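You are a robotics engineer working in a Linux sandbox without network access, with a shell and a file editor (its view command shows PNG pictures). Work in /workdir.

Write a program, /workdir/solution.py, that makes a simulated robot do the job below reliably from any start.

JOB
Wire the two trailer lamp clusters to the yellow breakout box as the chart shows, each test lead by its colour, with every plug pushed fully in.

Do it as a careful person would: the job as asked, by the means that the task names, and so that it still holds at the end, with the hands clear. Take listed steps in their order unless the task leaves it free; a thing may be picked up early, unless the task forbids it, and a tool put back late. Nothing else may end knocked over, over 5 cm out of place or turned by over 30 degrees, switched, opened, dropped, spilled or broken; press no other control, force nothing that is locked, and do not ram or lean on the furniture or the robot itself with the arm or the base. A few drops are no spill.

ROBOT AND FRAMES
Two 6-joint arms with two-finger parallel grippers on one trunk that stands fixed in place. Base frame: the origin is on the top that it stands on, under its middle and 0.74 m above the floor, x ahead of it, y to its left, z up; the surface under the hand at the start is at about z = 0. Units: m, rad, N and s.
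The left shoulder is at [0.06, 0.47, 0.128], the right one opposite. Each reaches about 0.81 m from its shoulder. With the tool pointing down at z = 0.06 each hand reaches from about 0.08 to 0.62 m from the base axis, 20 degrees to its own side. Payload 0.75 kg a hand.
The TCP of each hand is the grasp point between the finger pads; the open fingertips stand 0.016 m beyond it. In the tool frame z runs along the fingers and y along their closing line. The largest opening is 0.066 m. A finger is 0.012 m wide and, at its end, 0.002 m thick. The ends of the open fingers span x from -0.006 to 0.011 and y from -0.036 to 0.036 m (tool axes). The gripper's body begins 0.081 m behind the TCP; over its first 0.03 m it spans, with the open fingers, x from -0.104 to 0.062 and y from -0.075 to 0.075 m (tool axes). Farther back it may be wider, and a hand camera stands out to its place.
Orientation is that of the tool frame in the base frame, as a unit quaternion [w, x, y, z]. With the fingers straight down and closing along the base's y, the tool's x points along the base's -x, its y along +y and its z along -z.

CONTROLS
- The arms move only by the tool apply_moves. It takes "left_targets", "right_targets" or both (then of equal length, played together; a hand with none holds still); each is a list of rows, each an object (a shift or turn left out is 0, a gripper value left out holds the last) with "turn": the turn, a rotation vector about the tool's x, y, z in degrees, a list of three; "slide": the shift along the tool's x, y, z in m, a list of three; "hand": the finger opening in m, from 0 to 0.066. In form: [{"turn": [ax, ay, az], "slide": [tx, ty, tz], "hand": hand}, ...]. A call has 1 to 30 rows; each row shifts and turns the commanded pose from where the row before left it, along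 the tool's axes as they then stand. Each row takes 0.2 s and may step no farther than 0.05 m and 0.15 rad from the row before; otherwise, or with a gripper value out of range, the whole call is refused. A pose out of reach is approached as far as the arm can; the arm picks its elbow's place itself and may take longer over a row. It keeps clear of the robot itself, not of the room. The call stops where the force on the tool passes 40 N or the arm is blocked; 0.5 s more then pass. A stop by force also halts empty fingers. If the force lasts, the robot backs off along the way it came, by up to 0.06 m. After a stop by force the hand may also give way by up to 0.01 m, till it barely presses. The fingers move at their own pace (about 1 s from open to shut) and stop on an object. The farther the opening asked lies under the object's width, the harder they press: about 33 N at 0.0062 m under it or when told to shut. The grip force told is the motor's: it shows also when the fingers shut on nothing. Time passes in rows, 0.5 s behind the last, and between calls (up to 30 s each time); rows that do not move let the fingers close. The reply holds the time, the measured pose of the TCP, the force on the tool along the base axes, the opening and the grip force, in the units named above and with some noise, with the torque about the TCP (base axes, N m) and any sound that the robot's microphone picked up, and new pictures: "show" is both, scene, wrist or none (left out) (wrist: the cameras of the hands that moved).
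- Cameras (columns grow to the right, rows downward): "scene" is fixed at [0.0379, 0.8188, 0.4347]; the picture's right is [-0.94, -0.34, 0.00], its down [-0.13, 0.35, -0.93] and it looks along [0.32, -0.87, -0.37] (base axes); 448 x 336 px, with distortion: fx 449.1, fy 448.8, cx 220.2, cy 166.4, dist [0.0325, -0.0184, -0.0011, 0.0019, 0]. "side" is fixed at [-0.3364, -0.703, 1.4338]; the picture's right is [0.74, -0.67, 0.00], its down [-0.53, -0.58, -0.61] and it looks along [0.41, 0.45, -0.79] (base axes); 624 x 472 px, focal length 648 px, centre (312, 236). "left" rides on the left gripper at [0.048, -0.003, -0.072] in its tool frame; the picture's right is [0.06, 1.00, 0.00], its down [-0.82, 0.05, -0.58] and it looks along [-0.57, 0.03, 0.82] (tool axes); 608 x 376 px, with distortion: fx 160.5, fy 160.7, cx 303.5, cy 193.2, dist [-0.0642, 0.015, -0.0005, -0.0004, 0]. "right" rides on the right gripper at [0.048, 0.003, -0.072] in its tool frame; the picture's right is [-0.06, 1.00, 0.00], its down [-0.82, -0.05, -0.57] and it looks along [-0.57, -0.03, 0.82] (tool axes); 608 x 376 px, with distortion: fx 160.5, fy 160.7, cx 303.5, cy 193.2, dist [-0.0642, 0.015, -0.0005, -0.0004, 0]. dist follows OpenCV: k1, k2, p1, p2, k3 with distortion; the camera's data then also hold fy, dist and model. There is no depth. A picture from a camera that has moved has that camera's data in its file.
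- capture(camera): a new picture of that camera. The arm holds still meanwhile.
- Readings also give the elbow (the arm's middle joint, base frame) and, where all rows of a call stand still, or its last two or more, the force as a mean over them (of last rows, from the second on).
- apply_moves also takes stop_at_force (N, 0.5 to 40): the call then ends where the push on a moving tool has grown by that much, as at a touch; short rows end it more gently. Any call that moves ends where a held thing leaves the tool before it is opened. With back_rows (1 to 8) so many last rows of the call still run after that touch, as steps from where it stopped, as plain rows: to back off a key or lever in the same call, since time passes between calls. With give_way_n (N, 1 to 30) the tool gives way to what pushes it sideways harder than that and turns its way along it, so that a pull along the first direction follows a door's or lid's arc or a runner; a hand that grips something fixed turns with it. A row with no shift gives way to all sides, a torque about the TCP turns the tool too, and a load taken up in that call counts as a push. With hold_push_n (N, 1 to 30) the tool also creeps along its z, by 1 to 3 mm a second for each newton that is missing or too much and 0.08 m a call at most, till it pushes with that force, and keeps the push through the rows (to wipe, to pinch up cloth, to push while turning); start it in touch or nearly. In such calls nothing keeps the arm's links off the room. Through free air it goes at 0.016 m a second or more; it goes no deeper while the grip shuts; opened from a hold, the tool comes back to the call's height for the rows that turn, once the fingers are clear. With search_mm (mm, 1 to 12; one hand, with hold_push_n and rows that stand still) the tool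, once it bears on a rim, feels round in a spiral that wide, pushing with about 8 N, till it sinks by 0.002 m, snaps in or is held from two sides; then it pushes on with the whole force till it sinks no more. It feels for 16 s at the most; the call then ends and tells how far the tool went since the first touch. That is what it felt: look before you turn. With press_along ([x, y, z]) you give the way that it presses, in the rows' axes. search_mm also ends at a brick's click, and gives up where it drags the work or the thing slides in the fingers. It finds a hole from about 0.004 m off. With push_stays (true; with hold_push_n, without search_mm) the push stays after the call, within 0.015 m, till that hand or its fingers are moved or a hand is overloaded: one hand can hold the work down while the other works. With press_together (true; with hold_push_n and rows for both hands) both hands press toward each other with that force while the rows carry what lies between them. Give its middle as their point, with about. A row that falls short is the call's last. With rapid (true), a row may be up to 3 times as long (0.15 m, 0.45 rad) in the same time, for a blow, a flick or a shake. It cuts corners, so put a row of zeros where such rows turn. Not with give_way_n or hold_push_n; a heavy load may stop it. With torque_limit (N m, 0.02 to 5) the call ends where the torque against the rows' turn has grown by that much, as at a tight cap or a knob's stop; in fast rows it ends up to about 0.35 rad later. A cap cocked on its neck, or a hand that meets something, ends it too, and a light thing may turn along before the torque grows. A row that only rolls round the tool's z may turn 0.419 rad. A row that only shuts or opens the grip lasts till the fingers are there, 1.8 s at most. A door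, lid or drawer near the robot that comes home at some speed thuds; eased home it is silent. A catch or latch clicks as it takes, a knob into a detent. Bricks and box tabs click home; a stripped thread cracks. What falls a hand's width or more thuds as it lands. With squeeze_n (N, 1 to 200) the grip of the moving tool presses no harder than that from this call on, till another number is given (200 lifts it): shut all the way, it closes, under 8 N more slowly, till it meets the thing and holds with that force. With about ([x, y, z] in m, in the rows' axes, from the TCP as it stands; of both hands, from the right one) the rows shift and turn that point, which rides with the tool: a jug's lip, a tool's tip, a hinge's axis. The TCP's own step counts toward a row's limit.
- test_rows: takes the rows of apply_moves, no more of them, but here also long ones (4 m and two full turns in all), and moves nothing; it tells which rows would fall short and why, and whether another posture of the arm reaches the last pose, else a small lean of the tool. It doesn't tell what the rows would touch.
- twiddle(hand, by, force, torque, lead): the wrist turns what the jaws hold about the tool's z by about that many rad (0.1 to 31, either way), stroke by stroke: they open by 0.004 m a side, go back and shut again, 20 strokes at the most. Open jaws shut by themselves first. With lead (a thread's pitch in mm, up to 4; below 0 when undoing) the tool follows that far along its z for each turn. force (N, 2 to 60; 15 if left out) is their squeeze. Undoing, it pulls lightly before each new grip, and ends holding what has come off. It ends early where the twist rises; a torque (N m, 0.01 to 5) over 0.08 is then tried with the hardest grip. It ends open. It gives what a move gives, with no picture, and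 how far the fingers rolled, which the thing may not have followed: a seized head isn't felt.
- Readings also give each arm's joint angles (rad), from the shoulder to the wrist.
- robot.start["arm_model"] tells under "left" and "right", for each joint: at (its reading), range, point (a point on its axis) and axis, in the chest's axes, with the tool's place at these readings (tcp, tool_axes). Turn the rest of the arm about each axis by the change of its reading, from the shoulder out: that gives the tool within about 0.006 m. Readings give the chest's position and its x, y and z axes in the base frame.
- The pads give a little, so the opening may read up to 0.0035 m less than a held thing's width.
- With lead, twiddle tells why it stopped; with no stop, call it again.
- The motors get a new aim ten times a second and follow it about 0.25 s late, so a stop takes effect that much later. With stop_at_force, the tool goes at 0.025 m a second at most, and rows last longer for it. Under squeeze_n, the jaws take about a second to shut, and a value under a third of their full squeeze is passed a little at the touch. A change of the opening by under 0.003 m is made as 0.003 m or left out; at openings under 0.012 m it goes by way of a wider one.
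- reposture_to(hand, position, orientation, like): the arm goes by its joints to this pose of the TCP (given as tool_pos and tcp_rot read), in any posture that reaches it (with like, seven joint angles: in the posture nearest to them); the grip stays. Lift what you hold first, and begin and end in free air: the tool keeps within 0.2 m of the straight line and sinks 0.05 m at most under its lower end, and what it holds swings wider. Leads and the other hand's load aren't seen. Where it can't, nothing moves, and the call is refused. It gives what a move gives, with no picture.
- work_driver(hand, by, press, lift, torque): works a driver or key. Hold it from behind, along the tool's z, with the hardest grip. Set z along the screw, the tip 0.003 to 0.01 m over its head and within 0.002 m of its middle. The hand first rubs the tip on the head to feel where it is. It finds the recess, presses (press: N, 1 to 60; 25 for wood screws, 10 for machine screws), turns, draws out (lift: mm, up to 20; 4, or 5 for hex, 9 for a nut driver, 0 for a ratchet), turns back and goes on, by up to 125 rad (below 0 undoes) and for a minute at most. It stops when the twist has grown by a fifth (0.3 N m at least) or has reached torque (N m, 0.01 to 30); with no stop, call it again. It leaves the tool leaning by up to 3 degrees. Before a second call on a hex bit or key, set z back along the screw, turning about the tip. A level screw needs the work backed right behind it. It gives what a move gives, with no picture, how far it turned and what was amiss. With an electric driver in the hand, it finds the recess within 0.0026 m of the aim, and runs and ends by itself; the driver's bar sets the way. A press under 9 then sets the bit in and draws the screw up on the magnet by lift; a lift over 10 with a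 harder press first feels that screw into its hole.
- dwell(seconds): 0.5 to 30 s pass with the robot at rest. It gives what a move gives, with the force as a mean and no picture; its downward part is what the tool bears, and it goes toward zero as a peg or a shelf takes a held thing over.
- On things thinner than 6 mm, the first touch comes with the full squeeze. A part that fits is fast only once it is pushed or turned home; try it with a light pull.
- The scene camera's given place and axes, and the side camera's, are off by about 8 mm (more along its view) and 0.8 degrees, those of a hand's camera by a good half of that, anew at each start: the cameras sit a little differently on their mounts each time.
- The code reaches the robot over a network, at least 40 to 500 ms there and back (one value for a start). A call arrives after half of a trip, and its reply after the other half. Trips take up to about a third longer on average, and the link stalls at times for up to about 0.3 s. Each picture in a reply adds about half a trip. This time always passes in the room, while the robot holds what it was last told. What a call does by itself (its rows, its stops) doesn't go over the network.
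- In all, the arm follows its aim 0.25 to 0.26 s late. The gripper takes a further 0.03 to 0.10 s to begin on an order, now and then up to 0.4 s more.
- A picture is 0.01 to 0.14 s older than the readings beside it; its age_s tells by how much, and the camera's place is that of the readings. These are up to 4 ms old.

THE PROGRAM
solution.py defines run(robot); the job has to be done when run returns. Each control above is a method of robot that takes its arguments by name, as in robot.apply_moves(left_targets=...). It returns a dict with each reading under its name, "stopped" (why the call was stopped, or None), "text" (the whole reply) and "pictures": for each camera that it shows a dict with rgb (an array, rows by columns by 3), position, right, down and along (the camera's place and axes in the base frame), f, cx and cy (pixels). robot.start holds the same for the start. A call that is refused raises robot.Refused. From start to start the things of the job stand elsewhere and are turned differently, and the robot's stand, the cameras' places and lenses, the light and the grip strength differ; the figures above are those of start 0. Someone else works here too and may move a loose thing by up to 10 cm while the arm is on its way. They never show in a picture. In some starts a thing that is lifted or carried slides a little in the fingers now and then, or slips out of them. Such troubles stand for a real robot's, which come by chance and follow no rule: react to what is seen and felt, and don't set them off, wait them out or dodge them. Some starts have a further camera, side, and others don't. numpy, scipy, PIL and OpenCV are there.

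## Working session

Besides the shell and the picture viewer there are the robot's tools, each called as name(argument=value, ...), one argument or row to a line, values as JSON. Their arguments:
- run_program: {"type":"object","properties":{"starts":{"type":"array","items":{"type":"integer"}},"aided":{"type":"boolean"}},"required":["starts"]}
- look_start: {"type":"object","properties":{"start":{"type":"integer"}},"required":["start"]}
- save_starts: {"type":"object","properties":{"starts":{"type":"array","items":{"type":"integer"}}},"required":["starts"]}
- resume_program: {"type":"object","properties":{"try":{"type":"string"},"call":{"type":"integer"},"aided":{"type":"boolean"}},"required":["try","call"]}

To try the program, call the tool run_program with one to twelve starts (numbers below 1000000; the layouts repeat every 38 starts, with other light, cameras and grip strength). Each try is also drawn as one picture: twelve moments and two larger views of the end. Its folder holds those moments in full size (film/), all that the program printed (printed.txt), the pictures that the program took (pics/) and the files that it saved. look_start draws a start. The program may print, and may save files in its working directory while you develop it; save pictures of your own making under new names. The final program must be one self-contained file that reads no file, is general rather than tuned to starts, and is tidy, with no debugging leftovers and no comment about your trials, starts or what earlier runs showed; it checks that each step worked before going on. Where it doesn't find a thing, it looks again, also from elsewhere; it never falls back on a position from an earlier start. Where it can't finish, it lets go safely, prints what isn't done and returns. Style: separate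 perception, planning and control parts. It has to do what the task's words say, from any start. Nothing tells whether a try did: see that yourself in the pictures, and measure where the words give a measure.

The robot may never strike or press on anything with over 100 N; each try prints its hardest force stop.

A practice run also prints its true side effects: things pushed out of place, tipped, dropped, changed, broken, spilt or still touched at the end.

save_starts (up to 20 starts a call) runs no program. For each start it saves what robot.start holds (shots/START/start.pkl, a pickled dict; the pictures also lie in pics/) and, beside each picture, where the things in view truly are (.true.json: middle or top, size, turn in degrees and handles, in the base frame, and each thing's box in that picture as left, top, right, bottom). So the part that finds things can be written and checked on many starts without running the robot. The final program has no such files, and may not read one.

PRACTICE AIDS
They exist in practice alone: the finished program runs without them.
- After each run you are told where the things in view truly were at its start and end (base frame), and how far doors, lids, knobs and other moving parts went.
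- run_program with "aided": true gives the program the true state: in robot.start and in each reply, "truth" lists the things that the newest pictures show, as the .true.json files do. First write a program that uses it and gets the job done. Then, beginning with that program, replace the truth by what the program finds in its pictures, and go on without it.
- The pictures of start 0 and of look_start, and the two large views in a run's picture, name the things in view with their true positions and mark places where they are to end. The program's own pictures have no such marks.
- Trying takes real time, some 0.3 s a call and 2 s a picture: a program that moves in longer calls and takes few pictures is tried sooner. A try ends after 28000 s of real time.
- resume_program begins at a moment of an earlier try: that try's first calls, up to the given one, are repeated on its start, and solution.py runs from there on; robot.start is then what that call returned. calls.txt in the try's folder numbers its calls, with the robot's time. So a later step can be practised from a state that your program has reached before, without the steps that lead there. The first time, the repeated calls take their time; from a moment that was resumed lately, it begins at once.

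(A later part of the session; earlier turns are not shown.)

```bash
cd /workdir/dev; cat src/3_units.py src/4_plugs.py
```

```text
# ======================================================================================
# Perception: the box and the lamp clusters
# ======================================================================================

# Width and height of the print on the labels, in mm.
PRINT_SIZE = {"TURN": (27, 7.3), "STOP": (27, 7.5), "TAIL": (26, 9), "FOG": (26, 9), "58L": (22, 9), "L": (6.5, 9),
              "54G": (24, 9), "54": (15, 9), "R": (7.5, 9), "58R": (24, 9), "LEFT LAMPS": (82, 10), "RIGHT LAMPS": (90, 10)}


def on_face(u, z):
    """The point of a unit's frame that lies u mm right of the face's middle and z mm over the bench."""
    u, z = np.broadcast_arrays(u, z)
    return np.stack([0 * u, -u, z], -1) * MM


class Drawing:
    """A picture of a unit's face, drawn in mm."""

    SCALE = 4

    def __init__(self):
        self.image = np.full((150 * self.SCALE, 250 * self.SCALE, 3), (150, 120, 85), np.float32)

    def pixel(self, u, z):
        return np.stack([np.asarray(u) + 125, 140 - np.asarray(z)], -1) * self.SCALE - 0.5

    def area(self, u, z, width, height):
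        left, top = np.round(self.pixel(u - width / 2, z + height / 2) + 0.5).astype(int)
        return self.image[top:top + round(height * self.SCALE), left:left + round(width * self.SCALE)]

    def disc(self, u, z, diameter, colour):
        centre = tuple(np.round(self.pixel(u, z) * 16).astype(int))
        cv2.circle(self.image, centre, int(diameter * self.SCALE * 8), colour, -1, shift=4)

    def text(self, words, u, z, colour):
        ink = np.zeros((120, 70 * len(words)), np.uint8)
        cv2.putText(ink, words, (10, 90), cv2.FONT_HERSHEY_SIMPLEX, 3, 255, 13)
        x, y, width, height = cv2.boundingRect(ink)
        area = self.area(u, z, *PRINT_SIZE[words])
        ink = cv2.resize(ink[y:y + height, x:x + width], area.shape[1::-1], interpolation=cv2.INTER_AREA)
        area += (np.array(colour) - area) * ink[..., None] / 255

    def template(self, us, zs, blur):
        """The drawing at these columns and rows, blurred by so many mm across and up."""
        pixels = self.pixel(*np.meshgrid(us, zs))
        low = np.maximum(pixels.min((0, 1)).astype(int) - 30, 0)
        high = pixels.max((0, 1)).astype(int) + 30
        part = self.image[low[1]:high[1], low[0]:high[0]]
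        return sample(cv2.GaussianBlur(part, (0, 0), blur[0] * self.SCALE, sigmaY=blur[1] * self.SCALE), pixels - low)


class Unit:
    """The breakout box or a lamp cluster: how its face looks, and where it was last seen."""

    def __init__(self, name, labels, caption=None):
        self.name, self.frame = name, None
        self.width, height, pitch, label_width = (145, 126, 46, 32) if caption else (212, 72, 34, 30)
        self.low = np.array([-8 if caption else 0, -self.width / 2, 0]) * MM
        self.high = np.array([100, self.width / 2, height]) * MM
        self.drawing = Drawing()
        self.drawing.area(0, height / 2 + 3, self.width, height - 6)[:] = (25, 22, 20) if caption else (190, 145, 20)
        self.sockets, self.marks = {}, {}
        for index, label in enumerate(labels):
            u = (index - (len(labels) - 1) / 2) * pitch
            self.sockets[label] = on_face(u, SOCKET_HEIGHT / MM)
            self.drawing.area(u, 54, label_width, 13 if caption else 12.5)[:] = (215, 200, 185)
            self.drawing.text(label, u, 54, (25, 22, 20))
            for diameter, colour in ((15, (165, 130, 90)), (9, (45, 38, 30)), (4.4, (10, 10, 10))):
                self.drawing.disc(u, SOCKET_HEIGHT / MM, diameter, colour)
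            self.marks["label", label] = (u, 54, 38 if caption else 33, 18)
            self.marks["ring", label] = (u, SOCKET_HEIGHT / MM, 20, 19)
        if caption:
            self.drawing.text(caption, 0, 14, (190, 180, 170))
            self.marks["caption", "start"], self.marks["caption", "end"] = (-24, 14, 44, 14), (24, 14, 44, 14)

    def seat(self, label):
        """The pose of a plug that is fully home in a socket."""
        return self.frame @ pose(place=self.sockets[label] - [HALF_BODY, 0, 0])


def make_units():
    units = (Unit("left", ("TURN", "TAIL", "FOG"), "LEFT LAMPS"), Unit("box", ("58L", "L", "54G", "54", "R", "58R")),
             Unit("right", ("STOP", "TAIL", "TURN"), "RIGHT LAMPS"))
    return {unit.name: unit for unit in units}


def correlate(image, valid, template, least_share):
    """Normalised correlation over the valid pixels only, and the valid share, at each offset."""

    def slide(a, b):
        return cv2.matchTemplate(np.ascontiguousarray(a), np.ascontiguousarray(b), cv2.TM_CCORR)

    valid, ones = valid.astype(np.float32), np.ones(template.shape[:2], np.float32)
    count = np.maximum(slide(valid, ones), 1)
    cross = image_spread = template_spread = 0
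    for channel in range(3):
        a = (image[..., channel] - image[..., channel].mean()) * valid
        b = template[..., channel] - template[..., channel].mean()
        sum_a, sum_b = slide(a, ones), slide(valid, b)
        cross = cross + slide(a, b) - sum_a * sum_b / count
        image_spread = image_spread + slide(a * a, ones) - sum_a * sum_a / count
        template_spread = template_spread + slide(valid, b * b) - sum_b * sum_b / count
    score = cross / np.sqrt(np.maximum(image_spread, count) * np.maximum(template_spread, count))
    share = count / ones.size
    return np.where(share >= least_share, score, -1), share


def summit(score):
    """Column, row and height of a score map's highest point, or None if that lies on its border."""
    row, column = np.unravel_index(score.argmax(), score.shape)
    around = score[max(row - 1, 0):row + 2, max(column - 1, 0):column + 2]
    if around.shape != (3, 3) or around.min() <= -1:
        return None
    across, down = (0.5 * (a - c) / min(a - 2 * b + c, -1e-9) for a, b, c in (around[1], around[:, 1]))
    return column + across, row + down, around[1, 1]


def search_face(view, unit, rolls=(0,), yaws=(-12, 0, 12), rise=10):
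    """Looks for a unit's face anywhere ahead. Returns the match's score and the unit's pose in the camera's frame.

    Rolls (degrees) and rise (mm) allow for a camera whose own pose is not well known."""
    step, camera = 2.0, view.camera
    us, zs = np.arange(-unit.width / 2 - 4, unit.width / 2 + 4.1, step), np.arange(68, 4, -step)
    template = unit.drawing.template(us, zs, (1.5, 1.5))
    wall = on_face(*np.meshgrid(np.arange(-330, 330, step), np.arange(68 + rise, 4 - rise, -step)))
    best = (-1, None)
    for roll in rolls:
        from_base = inverse(moved(camera, np.zeros(3), [roll * DEG, 0, 0]))
        for yaw in yaws:
            for distance in np.arange(0.08, 0.42, 0.0125):
                plane = from_base @ flat(camera[0, 3] + distance, camera[1, 3], yaw * DEG)
                pixels = view.lens.project(apply(plane, wall))
                score, share = correlate(sample(view.image, pixels), sample(view.clear, pixels) > 0, template, 0.6)
                score = score * share ** 0.3
                spot = np.unravel_index(score.argmax(), score.shape)
                if score[spot] > best[0]:
                    best = (score[spot], plane @ pose(place=wall[spot] - on_face(us[0], zs[0])))
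    return best


@dataclass
class Sighting:
    """A label, ring or caption of a unit, found in a view."""

    view: View
    unit: Unit
    mark: tuple
    point: np.ndarray
    pixel: np.ndarray


def sight_marks(view, unit, in_camera, reach, covered=(), least=0.72):
    """Finds a unit's marks within reach (mm) of where its pose in the camera's frame puts them."""
    found = []
    for mark, (u, z, width, height) in unit.marks.items():
        points = apply(in_camera, on_face(np.array([u, u + 1, u]), np.array([z, z, z + 1])))
        pixels = view.lens.project(points)
        inside = np.all((pixels[0] > 5) & (pixels[0] < np.array(view.lens.shape[::-1]) - 5))
        if points[0, 2] < 0.04 or not inside or (mark[0] == "ring" and (unit.name, mark[1]) in covered):
            continue
        pixel_size = np.linalg.norm(np.linalg.pinv((pixels[1:] - pixels[0]).T), axis=1)
        if pixel_size.max() > (2.2 if mark[0] == "ring" else 3.2):
            continue
        step = max(0.4, 0.5 * pixel_size.min())
        margin = int(reach / step) + 1

        def grid(extra):
            across, up = int(width / 2 / step) + extra, int(height / 2 / step) + extra
            return u + step * np.arange(-across, across + 1), z - step * np.arange(-up, up + 1)

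        window = view.lens.project(apply(in_camera, on_face(*np.meshgrid(*grid(margin)))))
        template = unit.drawing.template(*grid(0), 0.9 * pixel_size)
        peak = summit(correlate(sample(view.image, window), sample(view.clear, window) > 0, template, 0.7)[0])
        if peak and peak[2] > least:
            seen = on_face(u + (peak[0] - margin) * step, z - (peak[1] - margin) * step)
            found.append(Sighting(view, unit, mark, on_face(u, z), view.lens.project(apply(in_camera, seen))))
    return found


def calibrate(sightings):
    """Fits the errors of the arms' readings and the places of the units to all sightings together."""
    views = list({id(s.view): s.view for s in sightings}.values())
    models = list({id(v.arm): v.arm.model for v in views}.values())
    units = list({s.unit.name: s.unit for s in sightings}.values())
    groups = [(view, unit, [s for s in sightings if s.view is view and s.unit is unit]) for view in views for unit in units]
    groups = [(view, unit, np.array([s.point for s in seen]), np.array([s.pixel for s in seen]))
              for view, unit, seen in groups if seen]
    count = len(models) * len(ERROR_SPREAD)
    places = np.ravel([(*unit.frame[:2, 3], heading(unit.frame)) for unit in units])

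    def misfit(x):
        for model, errors in zip(models, x[:count].reshape(len(models), -1)):
            model.errors = errors * ERROR_SPREAD
        for unit, place in zip(units, x[count:].reshape(-1, 3)):
            unit.frame = flat(*place)
        parts = [(view.project(apply(unit.frame, points)) - pixels).ravel() / 0.4 for view, unit, points, pixels in groups]
        return np.concatenate(parts + [x[:count], (x[count:] - places) / 0.3])

    start = np.concatenate([model.errors / ERROR_SPREAD for model in models] + [places])
    misfit(least_squares(misfit, start, loss="soft_l1", x_scale="jac", max_nfev=30).x)


def fit_unit(sightings, frame, spread):
    """A unit's pose as one camera sees it: the given one, shifted and turned within spread (x, y, z, yaw).

    Also returns the sightings that agree with it."""
    view = sightings[0].view
    points, pixels = np.array([s.point for s in sightings]), np.array([s.pixel for s in sightings])

    def placed(x):
        x = x * spread
        return moved(frame, x[:3], [0, 0, x[3]])

    def misfit(x):
        return np.r_[(view.project(apply(placed(x), points)) - pixels).ravel() / 0.4, x]

    fit = least_squares(misfit, least_squares(misfit, np.zeros(4), loss="soft_l1").x, loss="cauchy", f_scale=2)
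    errors = np.linalg.norm(fit.fun[:-4].reshape(-1, 2), axis=1)
    return placed(fit.x), [s for s, error in zip(sightings, errors) if error < 4]


# ======================================================================================
# Perception: the leads
# ======================================================================================

# Each colour from brightly lit to shaded, as log(R/G), log(B/G) and log(G) relative to the bench's own colour.
PALETTE = {
    "bench": [(-0.13, 0.1, 0.25), (0, 0, 0), (0.06, -0.07, -0.45), (0.12, -0.05, -1.2)],
    "black": [(-0.12, 0.2, -0.55), (-0.13, 0.25, -1.4), (0.1, 0.15, -1.9), (0.15, 0.1, -2.8)],
    "blue": [(-0.32, 0.45, -0.6), (-0.5, 0.55, -0.05), (-0.75, 0.85, -0.3), (-0.72, 1.05, -1.3), (-0.5, 0.95, -1.9), (-0.3, 0.7, -2.3)],
    "green": [(-0.45, -0.25, -0.25), (-0.7, -0.15, 0.2), (-1.2, -0.5, -0.1), (-1.15, -0.8, -0.8), (-0.6, -0.5, -1.9)],
    "yellow": [(-0.15, -0.4, 0.35), (-0.1, -0.9, 0.25), (0.1, -1.5, -0.05), (0.22, -1.65, -0.7), (0.25, -1.2, -1.4)],
    "brown": [(0.2, -0.07, -0.3), (0.42, -0.33, -0.65), (0.6, -0.62, -1.2), (0.72, -0.65, -1.9), (0.7, -0.3, -2.3)],
    "red": [(0.55, 0.18, -0.4), (1.0, 0.15, -0.95), (1.5, -0.2, -1.7), (1.8, 0, -2.4)],
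}
CODE = {name: index + 1 for index, name in enumerate(PALETTE)}
UNSEEN, BENCH = 0, CODE["bench"]

# The part of the bench on which leads are looked for.
WORK_LOW, WORK_HIGH = np.array([0.06, -0.34]), np.array([0.54, 0.52])


def nearest_colours(relative):
    """The code of the palette's nearest colour for each pixel of a picture divided by the bench's colour."""
    weights = np.float32([10, 10, 3.3])
    shades = [(CODE[name], shade) for name, line in PALETTE.items()
              for a, b in zip(line, line[1:]) for shade in np.linspace(a, b, 5)]
    codes, shades = np.uint8([code for code, _ in shades]), np.float32([shade for _, shade in shades]) * weights
    red, green, blue = np.moveaxis(np.log(relative), -1, 0)
    features = np.stack([red - green, blue - green, green], -1) * weights
    offsets = (shades * shades).sum(1) / 2
    return np.array([codes[np.argmax(row @ shades.T - offsets, 1)] for row in features])


def colour_codes(image, visible, bench_colour):
    """Colour codes of a picture, judged against the bench next to each pixel so that sheen and shadows cancel."""
    image, bench_colour = cv2.GaussianBlur(image, (0, 0), 0.5) + 8, np.float32(bench_colour) + 8
    bare = (nearest_colours(image / bench_colour) == BENCH) * visible
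    bare = cv2.erode(bare, np.ones((3, 3))).astype(np.float32)
    weight = cv2.GaussianBlur(bare, (0, 0), 9)[..., None] + 0.02
    relative = image * weight / (cv2.GaussianBlur(image * bare[..., None], (0, 0), 9) + 0.02 * bench_colour)
    codes = nearest_colours(relative)
    codes[(codes == BENCH) & (relative[..., 1] < 0.5)] = CODE["black"]
    # Rims of coloured things blur into hues of their own, and the shade beside them is dark.
    for rim, causes in (("black", ("blue", "green", "yellow", "red", "brown")), ("yellow", ("green",)), ("brown", ("yellow", "red"))):
        cause = cv2.dilate(np.isin(codes, [CODE[name] for name in causes]).astype(np.uint8), np.ones((3, 3)))
        codes[(codes == CODE[rim]) & (cause > 0)] = BENCH
    return codes


@dataclass
class Plug:
    colour: str
    frame: np.ndarray
    score: float

    @property
    def place(self):
        return self.frame[:2, 3]


def plug_parts():
    """Points whose convex hulls are a plug's body, its strain relief and the first bit of its cord."""
    angles = np.arange(8) * np.pi / 4

    def ring(x, radius):
        return np.c_[np.full(8, x), radius * np.cos(angles), radius * np.sin(angles)]

    half = np.array([HALF_BODY, HALF_WIDTH, HALF_WIDTH])
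    body = np.vstack([corners(-size, size) for size in half - (1 - np.eye(3)) * MM])
    return body, np.vstack([ring(-13, 3.3), ring(-25, 2.3)]) * MM, np.vstack([ring(-25, 1.6), ring(-34, 1.6)]) * MM


PLUG_PARTS = plug_parts()


class BenchView:
    """What a view shows of the bench and the leads on it, as colour codes."""

    def __init__(self, view, obstacles):
        self.view, self.eye = view, view.camera[:3, 3]
        visible = view.clear.copy()
        for box in obstacles:
            view.hide(visible, *box)
        points = self.grid(WORK_LOW, WORK_HIGH, MM)
        self.pixels = view.project(points)
        self.sharp = np.linalg.norm(points - self.eye, axis=-1) < min(0.4, 3.2 * self.eye[2])
        self.sharp &= sample(visible, self.pixels, cv2.INTER_NEAREST) > 0
        bare = sample(view.image, self.pixels[::4, ::4])[self.sharp[::4, ::4]]
        self.bench_colour = np.median(bare if len(bare) else view.image.reshape(-1, 3), 0)
        self.all_codes = colour_codes(view.image, visible, self.bench_colour)
        self.codes = self.all_codes * visible
        self.plan = sample(self.codes, self.pixels, cv2.INTER_NEAREST) * self.sharp

    @staticmethod
    def grid(low, high, step):
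        """Points at the height of a lying plug's axis; rows run along y and columns along x."""
        x, y = np.meshgrid(*(a + step * np.arange(round((b - a) / step) + 1) for a, b in zip(low, high)))
        return np.stack([x, y, np.full_like(x, HALF_WIDTH)], -1)

    def codes_at(self, points):
        pixels = self.view.project(points)
        return sample(self.codes, pixels.reshape(-1, pixels.shape[-2], 2), cv2.INTER_NEAREST).reshape(pixels.shape[:-1])

    def outline_template(self, frame, step, radius):
        """+1 where the camera sees a plug that lies so, -1 in a band round it; drawn in the plan's plane."""
        size = 2 * round(radius / step) + 1
        shape = np.zeros((size, size), np.uint8)
        for part in PLUG_PARTS:
            rays = apply(frame, part) - self.eye
            spots = self.eye[:2] + rays[:, :2] * (HALF_WIDTH - self.eye[2]) / rays[:, 2:]
            fill_hull(shape, (spots - frame[:2, 3]) / step + size // 2, 1)
        band = cv2.dilate(shape, cv2.getStructuringElement(cv2.MORPH_ELLIPSE, (2 * round(3 * MM / step) + 1,) * 2))
        template = 2 * shape.astype(np.float32) - band
        return template / np.abs(template).sum()

    def match(self, colour, place, headings, step, reach):
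        """The plug that best explains the picture within reach of a place, at one of these headings."""
        radius, reach = 44 * MM, round(reach / step) * step
        codes = self.codes_at(self.grid(place - radius - reach, place + radius + reach, step))
        evidence = np.select([codes == CODE[colour], codes == BENCH, codes == UNSEEN], [1, -1, 0], -0.6).astype(np.float32)
        best = None
        for angle in headings:
            template = self.outline_template(flat(*place, angle, HALF_WIDTH), step, radius)
            _, score, _, spot = cv2.minMaxLoc(cv2.matchTemplate(evidence, template, cv2.TM_CCORR))
            if best is None or score > best.score:
                best = Plug(colour, flat(*(place - reach + step * np.array(spot)), wrap(angle), HALF_WIDTH), score)
        return best

    def refine(self, plug):
        for spread, step, reach in ((12 * DEG, MM, 5 * MM), (3 * DEG, 0.5 * MM, 2 * MM)):
            plug = self.match(plug.colour, plug.place, heading(plug.frame) + np.linspace(-spread, spread, 7), step, reach)
        return plug

    def plugs(self, colour, near=None, least=0.5):
        """The plugs of a colour that lie on the bench (within 0.06 m of near, if given), best match first."""
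        solid = cv2.GaussianBlur((self.plan == CODE[colour]).astype(np.float32), (0, 0), 5)
        found = []
        for _ in range(12):
            _, density, _, spot = cv2.minMaxLoc(solid)
            if density < 0.5:
                break
            cv2.circle(solid, spot, 16, 0, -1)
            place = WORK_LOW + np.array(spot) * MM
            if near is not None and np.linalg.norm(place - near) > 0.06:
                continue
            plug = self.match(colour, place, np.arange(0, 360, 15) * DEG, MM, 12 * MM)
            if plug.score > least - 0.15:
                found.append(self.refine(plug))
        return distinct([plug for plug in found if plug.score > least])


def distinct(plugs):
    """The best of each group of plugs that stand for the same one, best first."""
    kept = []
    for plug in sorted(plugs, key=lambda p: -p.score):
        gaps = [abs(apply(inverse(other.frame), plug.frame[:3, 3])[:2]) for other in kept if other.colour == plug.colour]
        if not any(np.all(gap < [28 * MM, 11 * MM]) for gap in gaps):
            kept.append(plug)
    return kept


def front_edge_shift(view, codes, colour, held):
    """How far the front top edge of a held plug is seen above where its assumed pose in the tool puts it.

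    The pin's tip lies nearly on the same ray. Returns the shift as a vector in the tool's frame, or None."""
    edge = apply(held, [HALF_BODY - 0.5 * MM, 0, HALF_WIDTH - 0.5 * MM])
    ray = (edge - view.arm.mount[:3, 3]) * [1, 0, 1]
    up = np.cross(ray, held[:3, 1]) / np.linalg.norm(ray)
    steps = np.arange(-9, 9.01, 0.1) * MM
    points = edge + steps[:, None] * up + np.linspace(-2.5, 2.5, 5)[:, None, None] * MM * held[:3, 1]
    pixels = view.lens.project(apply(inverse(view.arm.mount), points))
    own = (sample(codes, pixels, cv2.INTER_NEAREST) == CODE[colour]).mean(0)
    below, above = np.convolve(own, np.ones(25) / 25)[:len(own)], np.convolve(own, np.ones(25) / 25)[24:]
    index = 25 + np.argmax((below - above)[25:-25])
    if below[index] - above[index] < 0.5:
        return None
    profile = sample(view.image, pixels).mean(0)
    for _ in range(2):
        window = profile[max(index - 22, 0):index + 23]
        inside, outside = window[:6].mean(0), window[-6:].mean(0)
        share = np.clip((window - outside) @ (inside - outside) / (np.sum((inside - outside) ** 2) + 1), 0, 1)
        index = min(max(index - 22, 0) + round(share.sum() - 0.5), len(steps) - 1)
    return steps[index] * up
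```

```bash
cd /workdir/dev; cat src/5_arm.py src/6_plan.py src/7_control.py
```

```text
# ======================================================================================
# Planning: the arms' geometry
# ======================================================================================

# How far the readings may be off: six joint offsets, the tool's place and turn, height, and two joints' sag.
ERROR_SPREAD = np.r_[[0.03] * 6, [0.004] * 3, [0.015] * 3, 0.003, 0.01, 0.01]
MOVING_JOINTS = [0, 1, 3, 4, 5, 6]
JOINT_STIFFNESS = np.array([75, 250, 300, 75, 150, 50.0])


class ArmModel:
    """An arm's kinematics, and the errors by which its readings differ from the truth."""

    def __init__(self, start, name):
        model, chest = start["arm_model"][name], np.array(start["chest position"])
        self.rest, self.ranges = np.array(model["at"])[MOVING_JOINTS], np.array(model["range"])[MOVING_JOINTS]
        self.points, self.axes = np.array(model["point"])[MOVING_JOINTS] + chest, np.array(model["axis"])[MOVING_JOINTS]
        self.axes = self.axes / np.linalg.norm(self.axes, axis=1)[:, None]
        self.tool = pose(Rotation.from_matrix(np.transpose(model["tool_axes"])).as_matrix(), model["tcp"] + chest)
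        self.shoulder, elbow, wrist = self.points[[1, 2, 4]]
        self.wrist = apply(inverse(self.tool), wrist)
        self.span = np.linalg.norm(elbow - self.shoulder) + np.linalg.norm(wrist - elbow)
        self.errors = np.zeros(len(ERROR_SPREAD))

    def forward(self, joints):
        """The tool's pose and the Jacobian at these joint angles."""
        chain, axes, points = np.eye(4), [], []
        for axis, point, angle in zip(self.axes, self.points, joints - self.rest):
            axes.append(chain[:3, :3] @ axis)
            points.append(apply(chain, point))
            rotation = turn(axis * angle)
            chain = chain @ pose(rotation, point - rotation @ point)
        tool = chain @ self.tool
        return tool, np.vstack([np.cross(axes, tool[:3, 3] - points).T, np.transpose(axes)])

    def solve(self, goal, joints=None):
        """Joint angles that put the tool at a pose, or None."""
        joints = self.rest if joints is None else joints
        for _ in range(40):
            tool, jacobian = self.forward(joints)
            gap = np.r_[goal[:3, 3] - tool[:3, 3], Rotation.from_matrix(goal[:3, :3] @ tool[:3, :3].T).as_rotvec()]
            if abs(gap).max() < 1e-4:
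                return joints
            step = np.linalg.lstsq(jacobian, gap, rcond=None)[0]
            joints = joints + step * min(1, 0.3 / abs(step).max())
        return None

    def slack(self, goal):
        """By how much the arm could reach farther than this pose; negative if it cannot get there."""
        slack = self.span - np.linalg.norm(apply(goal, self.wrist) - self.shoulder)
        if slack < 0:
            return slack
        joints = self.solve(goal)
        inside = joints is not None and np.all((joints > self.ranges[:, 0] + 0.1) & (joints < self.ranges[:, 1] - 0.1))
        return slack if inside else -0.1

    def sensitivity(self, joints, reading):
        """How each of the errors shifts and turns the tool."""
        jacobian = self.forward(joints)[1]
        result = np.zeros((6, len(ERROR_SPREAD)))
        result[:, :6], result[:3, 6:9], result[3:, 9:12], result[2, 12] = jacobian, reading[:3, :3], reading[:3, :3], 1
        for column, joint in ((13, 1), (14, 2)):
            lever = (jacobian[:3, joint] + np.cross(jacobian[3:, joint], -0.12 * reading[:3, 2]))[2]
            result[:, column] = jacobian[:, joint] * lever / 0.4
        return result

    def corrected(self, reading, sensitivity):
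        """The tool's true pose at a reading."""
        error = sensitivity @ self.errors
        return moved(reading, error[:3], error[3:])

    def reading_for(self, goal, joints):
        """The reading at which the tool truly has this pose."""
        reading = goal
        for _ in range(2):
            solved = self.solve(reading, joints)
            joints = joints if solved is None else solved
            error = self.sensitivity(joints, reading) @ self.errors
            reading = moved(goal, -error[:3], -error[3:])
        return reading

    def give(self, joints, force, lever):
        """The shift and turn by which the command must lead the tool so that it exerts a force at a lever."""
        jacobian = self.forward(joints)[1]
        return jacobian @ (jacobian.T @ np.r_[force, np.cross(lever, force)] / JOINT_STIFFNESS)


# ======================================================================================
# Planning: grips, and which plug goes where next
# ======================================================================================

SEATING_TILTS = np.array([30, 35]) * DEG
NARROW_OPEN = 25 * MM
CORD_LENGTH = 0.38
LEAST_SLACK = 12 * MM


def gripper_points():
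    """Points on the outside of the fingers, their rail and the bracket above it (tool frame)."""
    sections = [(16, 0, 10, 15), (-3, -7, 14, 24), (-22, -14, 18, 33), (-40, -21, 22, 42), (-60, -28, 28, 48),
                (-66, -26, 26, 75), (-95, -26, 26, 75), (-81, -42, 62, 22), (-95, -104, -70, 24), (-130, -104, -70, 24)]
    return np.array([(x, y, z) for z, x0, x1, half in sections
                     for x in np.linspace(x0, x1, 3) for y in np.linspace(-half, half, 5)]) * MM


GRIPPER = gripper_points()


def grip_on(plug_frame, tilt, twist=0.0, height=0.0):
    """The tool's pose for gripping a plug by its sides, the fingers' heels a little behind its middle."""
    rotation = tilted(tilt, twist)
    heel = turn([0, 0, twist]) @ [-5 * MM, 0, height - HALF_WIDTH]
    return plug_frame @ pose(rotation, heel - rotation @ FINGER_HEEL)


def backed(tool, distance):
    """A tool pose drawn back along its fingers."""
    return moved(tool, -distance * tool[:3, 2])


def clearance(points, boxes):
    """The least distance of any of the points from any of the boxes (frame, low, high)."""
    gaps = [1.0]
    for frame, low, high in boxes:
        local = apply(inverse(frame), points)
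        gaps.append(np.linalg.norm(np.maximum(0, np.maximum(low - local, local - high)), axis=-1).min())
    return min(gaps)


def cord_path(first, second):
    """Roughly where a lead's cord lies between its plugs' poses, seen from above."""
    ends = [apply(frame, [-25 * MM, 0, 0])[:2] for frame in (first, second)]
    t = np.linspace(0, 1, 60)[:, None]
    for handle in np.arange(0.02, 0.3, 0.01):
        path = (ends[0] * (1 - t) ** 3 + 3 * (ends[0] - handle * first[:2, 0]) * (1 - t) ** 2 * t
                + 3 * (ends[1] - handle * second[:2, 0]) * (1 - t) * t ** 2 + ends[1] * t ** 3)
        if np.linalg.norm(np.diff(path, axis=0), axis=1).sum() > CORD_LENGTH - 0.02:
            break
    return path


@dataclass
class Step:
    """Pick a plug up with an arm and seat it in a socket or, if socket is None, lay it down at a pose."""

    plug: Plug
    arm: object
    tilt: float
    twist: float
    socket: tuple
    goal: np.ndarray
    cost: float


class Scene:
    """What is known of the units, the seated plugs and the loose ones."""

    def __init__(self):
        self.units = make_units()
        self.seated = set()
        self.plugs, self.benches = [], []

    def seat(self, socket):
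        return self.units[socket[0]].seat(socket[1])

    def open_sockets(self, colour):
        return [socket for socket in CHART[colour] if socket not in self.seated]

    def obstacles(self, margin=0.0):
        """Boxes (frame, low, high) round the units and the seated plugs."""
        boxes = [(unit.frame, unit.low, unit.high) for unit in self.units.values()]
        boxes += [(self.seat(socket), np.array([-25, -7, -7]) * MM, np.array([13, 7, 7]) * MM) for socket in self.seated]
        return [(frame, low - margin, high + margin) for frame, low, high in boxes]

    def busy_share(self, points, ignore=None):
        """The share of the points (rows of them) at which the nearest view shows something other than bench."""
        middle = points.reshape(-1, 3).mean(0)
        codes = np.full(points.shape[:-1], UNSEEN)
        for bench in sorted(self.benches, key=lambda b: -np.linalg.norm(b.eye[:2] - middle[:2])):
            seen = bench.codes_at(points)
            codes = np.where(seen != UNSEEN, seen, codes)
        return np.mean(np.where(codes == UNSEEN, 0.1, (codes != BENCH) & (codes != CODE.get(ignore))))

    def clutter(self, plug):
        """How much of the room that the fingers need at a plug is taken by other leads."""
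        zone = np.stack(np.meshgrid(np.arange(-18, 15), np.arange(-14, 15), [HALF_WIDTH / MM]), -1)[:, :, 0] * MM
        return self.busy_share(apply(plug.frame, zone), ignore=plug.colour)


class Planner:
    def __init__(self, scene, arms):
        self.scene, self.arms = scene, arms

    def can_grip(self, arm, plug_frame, tilt, twist=0.0):
        tool = grip_on(plug_frame, tilt, twist)
        if abs(wrap(heading(plug_frame) + twist)) > 105 * DEG:
            return False
        if min(clearance(apply(backed(tool, back), GRIPPER), self.scene.obstacles()) for back in (0, 0.02, 0.05)) < 3 * MM:
            return False
        return arm.model.slack(tool) > LEAST_SLACK

    def can_seat(self, arm, socket, tilt):
        return arm.model.slack(grip_on(self.scene.seat(socket), tilt)) > LEAST_SLACK

    def strain(self, plug, goal, mate):
        """The cost of pulling a lead's plugs far apart, or of crossing its cord, by moving one of them."""
        if mate is None:
            return 0.0
        stretch = max(0.0, np.linalg.norm(goal[:2, 3] - mate[:2, 3]) - 0.26)
        crossed = (plug.place[1] - mate[1, 3]) * (goal[1, 3] - mate[1, 3]) < 0
        return 40 * stretch + 3 * crossed

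    def burden(self, colour):
        """The cost of the loose plugs that a lead's cord would lie over once it is wired."""
        path = cord_path(*(self.scene.seat(socket) for socket in CHART[colour]))
        gaps = [np.linalg.norm(path - plug.place, axis=1).min() for plug in self.scene.plugs if plug.colour != colour]
        return sum(2 * np.clip(2 - gap / 0.02, 0, 1) for gap in gaps)

    def seating(self, plug, socket, mate):
        """The step that seats a plug at once, if one arm reaches both it and the socket."""
        goal = self.scene.seat(socket)
        for tilt in SEATING_TILTS:
            arms = [arm for arm in self.arms if self.can_seat(arm, socket, tilt) and self.can_grip(arm, plug.frame, tilt)]
            if arms:
                arm = max(arms, key=lambda a: min(a.model.slack(grip_on(f, tilt)) for f in (goal, plug.frame)))
                return Step(plug, arm, tilt, 0.0, socket, goal, self.strain(plug, goal, mate))
        return None

    def shifting(self, plug, socket, mate):
        """The step that lays a plug on a free spot from which it can be seated."""
        grips = [(arm, tilt * DEG, twist) for tilt in (30, 15, 45, 0) for twist in (0.0, np.pi) for arm in self.arms]
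        grip = next((g for g in grips if self.can_grip(g[0], plug.frame, *g[1:])), None)
        seaters = [arm for arm in self.arms if self.can_seat(arm, socket, SEATING_TILTS[0])]
        if grip is None or not seaters:
            return None
        arm, tilt, twist = grip
        yaw = 0.0 if twist == 0 else np.sign(heading(plug.frame)) * 80 * DEG
        zone = np.stack(np.meshgrid(np.arange(-36, 33, 2), np.arange(-22, 23, 2), [0]), -1)[:, :, 0] * MM
        target = self.scene.seat(socket)
        front = min(unit.frame[0, 3] for unit in self.scene.units.values())
        spots = []
        for x in np.arange(0.2, front - 0.07, 0.015):
            for y in np.arange(-0.24, 0.4, 0.01):
                goal = flat(x, y, yaw, HALF_WIDTH)
                cost = self.strain(plug, goal, mate) + 25 * self.scene.busy_share(apply(goal, zone))
                cost += 5 * abs(x - (front - 0.11)) + 3 * abs(y - target[1, 3]) + 2 * abs(y - plug.place[1])
                spots.append((cost, goal))
        for cost, goal in sorted(spots, key=lambda spot: spot[0]):
            if arm.model.slack(grip_on(goal, tilt, twist)) > 2 * LEAST_SLACK and self.can_grip(arm, goal, tilt, twist) and \
                    any(other.model.slack(grip_on(goal, SEATING_TILTS[0])) > 2 * LEAST_SLACK for other in seaters):
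                return Step(plug, arm, tilt, twist, None, goal, 1 + cost)
        return None

    def steps_for(self, colour):
        """The possible next steps with a lead; its left plug goes to the left one of its sockets."""
        plugs = sorted((plug for plug in self.scene.plugs if plug.colour == colour), key=lambda plug: plug.place[1])
        sockets = sorted(self.scene.open_sockets(colour), key=lambda socket: self.scene.seat(socket)[1, 3])
        ends = [self.scene.seat(socket) for socket in CHART[colour] if socket in self.scene.seated]
        if len(plugs) == 1 and len(sockets) == 2:
            sockets = [min(sockets, key=lambda socket: abs(self.scene.seat(socket)[1, 3] - plugs[0].place[1]))]
        for plug, socket in zip(plugs, sockets):
            mate = next(iter(ends + [other.frame for other in plugs if other is not plug]), None)
            step = self.seating(plug, socket, mate) or self.shifting(plug, socket, mate)
            if step:
                step.cost += 20 * self.scene.clutter(plug)
                yield step

    def next_step(self, current):
        """The cheapest step; the lead that is in hand at present is preferred."""
        steps = []
        for colour in CHART:
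            for step in self.steps_for(colour):
                step.cost += -3 if colour == current else self.burden(colour)
                steps.append(step)
        return min(steps, key=lambda step: step.cost, default=None)


# ======================================================================================
# Control
# ======================================================================================


class Mishap(Exception):
    """A step did not work out."""


class Arm:
    """An arm's latest state. Readings and commands are in the motors' terms; tool is the true pose."""

    def __init__(self, start, name):
        self.name, self.side = name, 1 if name == "left" else -1
        picture = start["pictures"][name]
        self.model, self.lens = ArmModel(start, name), Lens(picture)
        self.update(start)
        axes = Rotation.from_matrix(np.transpose([picture["right"], picture["down"], picture["along"]]))
        self.mount = inverse(self.reading) @ pose(axes.as_matrix(), picture["position"])
        self.command, self.view = self.reading, None

    def update(self, reply):
        rotation = Rotation.from_quat(np.roll(reply[self.name + "_tcp_rot"], -1))
        self.reading = pose(rotation.as_matrix(), reply[self.name + "_tool_pos"])
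        self.joints = np.array(reply[self.name + "_joint angles"])[MOVING_JOINTS]
        self.opening = reply[self.name + "_gripper_width"]

    @property
    def tool(self):
        return self.model.corrected(self.reading, self.model.sensitivity(self.joints, self.reading))

    def rows_through(self, commands, pace):
        """Rows that take the command in straight lines through these poses."""
        rows = []
        for goal in commands:
            shift = goal[:3, 3] - self.command[:3, 3]
            spin = Rotation.from_matrix(self.command[:3, :3].T @ goal[:3, :3]).as_rotvec()
            count = int(max(np.linalg.norm(shift) / pace, np.linalg.norm(spin) / 0.13)) + 1
            for index in range(count):
                axes = self.command[:3, :3] @ turn(spin * index / count)
                rows.append({"slide": (axes.T @ shift / count).tolist(), "turn": (spin / count / DEG).tolist()})
            self.command = goal
        return rows


class Rig:
    """Moves the arms and keeps their state."""

    def __init__(self, robot):
        self.robot = robot
        self.arms = [Arm(robot.start, name) for name in ("left", "right")]
        self.heard = ""

    def take(self, reply, moving):
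        self.heard += str(reply.get("heard", ""))
        for arm in self.arms:
            arm.update(reply)
            if arm.name in reply.get("pictures", {}):
                arm.view = View(arm, reply["pictures"][arm.name]["rgb"])
        if reply["stopped"] or "measured one" in reply["text"]:
            for arm in moving:
                arm.command = arm.reading
            raise Mishap(reply["stopped"] or "a pose was out of reach")

    def anchor(self, arm, goal):
        """Goes to a pose by the joints, which ties the command to a known pose."""
        arm.command = arm.model.reading_for(goal, arm.joints)
        orientation = np.roll(Rotation.from_matrix(arm.command[:3, :3]).as_quat(), 1)
        reply = self.robot.reposture_to(hand=arm.name, position=arm.command[:3, 3].tolist(), orientation=orientation.tolist(),
                                        like=list(self.robot.start[arm.name + "_joint angles"]))
        self.take(reply, [arm])

    def drive(self, commands, opening=None, look=False, pace=0.04):
        """Takes each arm's command through its poses; opening is given to all of them at the start."""
        rows = {arm: arm.rows_through(path, pace) or [{}] for arm, path in commands.items()}
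        length = max(len(each) for each in rows.values())
        if look and length > 1:
            length += 1
        for each in rows.values():
            each.extend({} for _ in range(length - len(each)))
            if opening is not None:
                each[0]["hand"] = float(opening)
        for first in range(0, length, 30):
            targets = {arm.name + "_targets": each[first:first + 30] for arm, each in rows.items()}
            show = "wrist" if look and first + 30 >= length else "none"
            self.take(self.robot.apply_moves(show=show, **targets), rows)

    def move(self, paths, **options):
        """Takes each arm's tool through true poses, to within the joints' friction."""
        self.drive({arm: [arm.model.reading_for(goal, arm.joints) for goal in path] for arm, path in paths.items()}, **options)

    def steer(self, arm, point, places, **options):
        """Takes a point of the tool through places, making up at each for what it missed the one before by.

        The joints' friction stays the same only while they keep moving one way, so the tool must already
        have come along this line."""
        for place in places:
            self.drive({arm: [moved(arm.command, place - apply(arm.tool, point))]}, **options)

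    def set_opening(self, arm, opening, look=False):
        self.drive({arm: []}, opening=opening, look=look)


class Push:
    """Presses a point of the tool along a direction with a chosen force, by leading the soft joints that far."""

    def __init__(self, rig, arm, point, direction):
        self.rig, self.arm, self.point, self.direction = rig, arm, point, direction
        self.command, self.start = arm.command, apply(arm.tool, point)
        self.give = arm.model.give(arm.joints, direction, self.start - arm.tool[:3, 3])

    @property
    def advance(self):
        return (apply(self.arm.tool, self.point) - self.start) @ self.direction

    def press(self, force, lead=0.0):
        shift = self.direction * (self.advance + lead) + self.give[:3] * force
        self.rig.drive({self.arm: [moved(self.command, shift, self.give[3:] * force)]})
```

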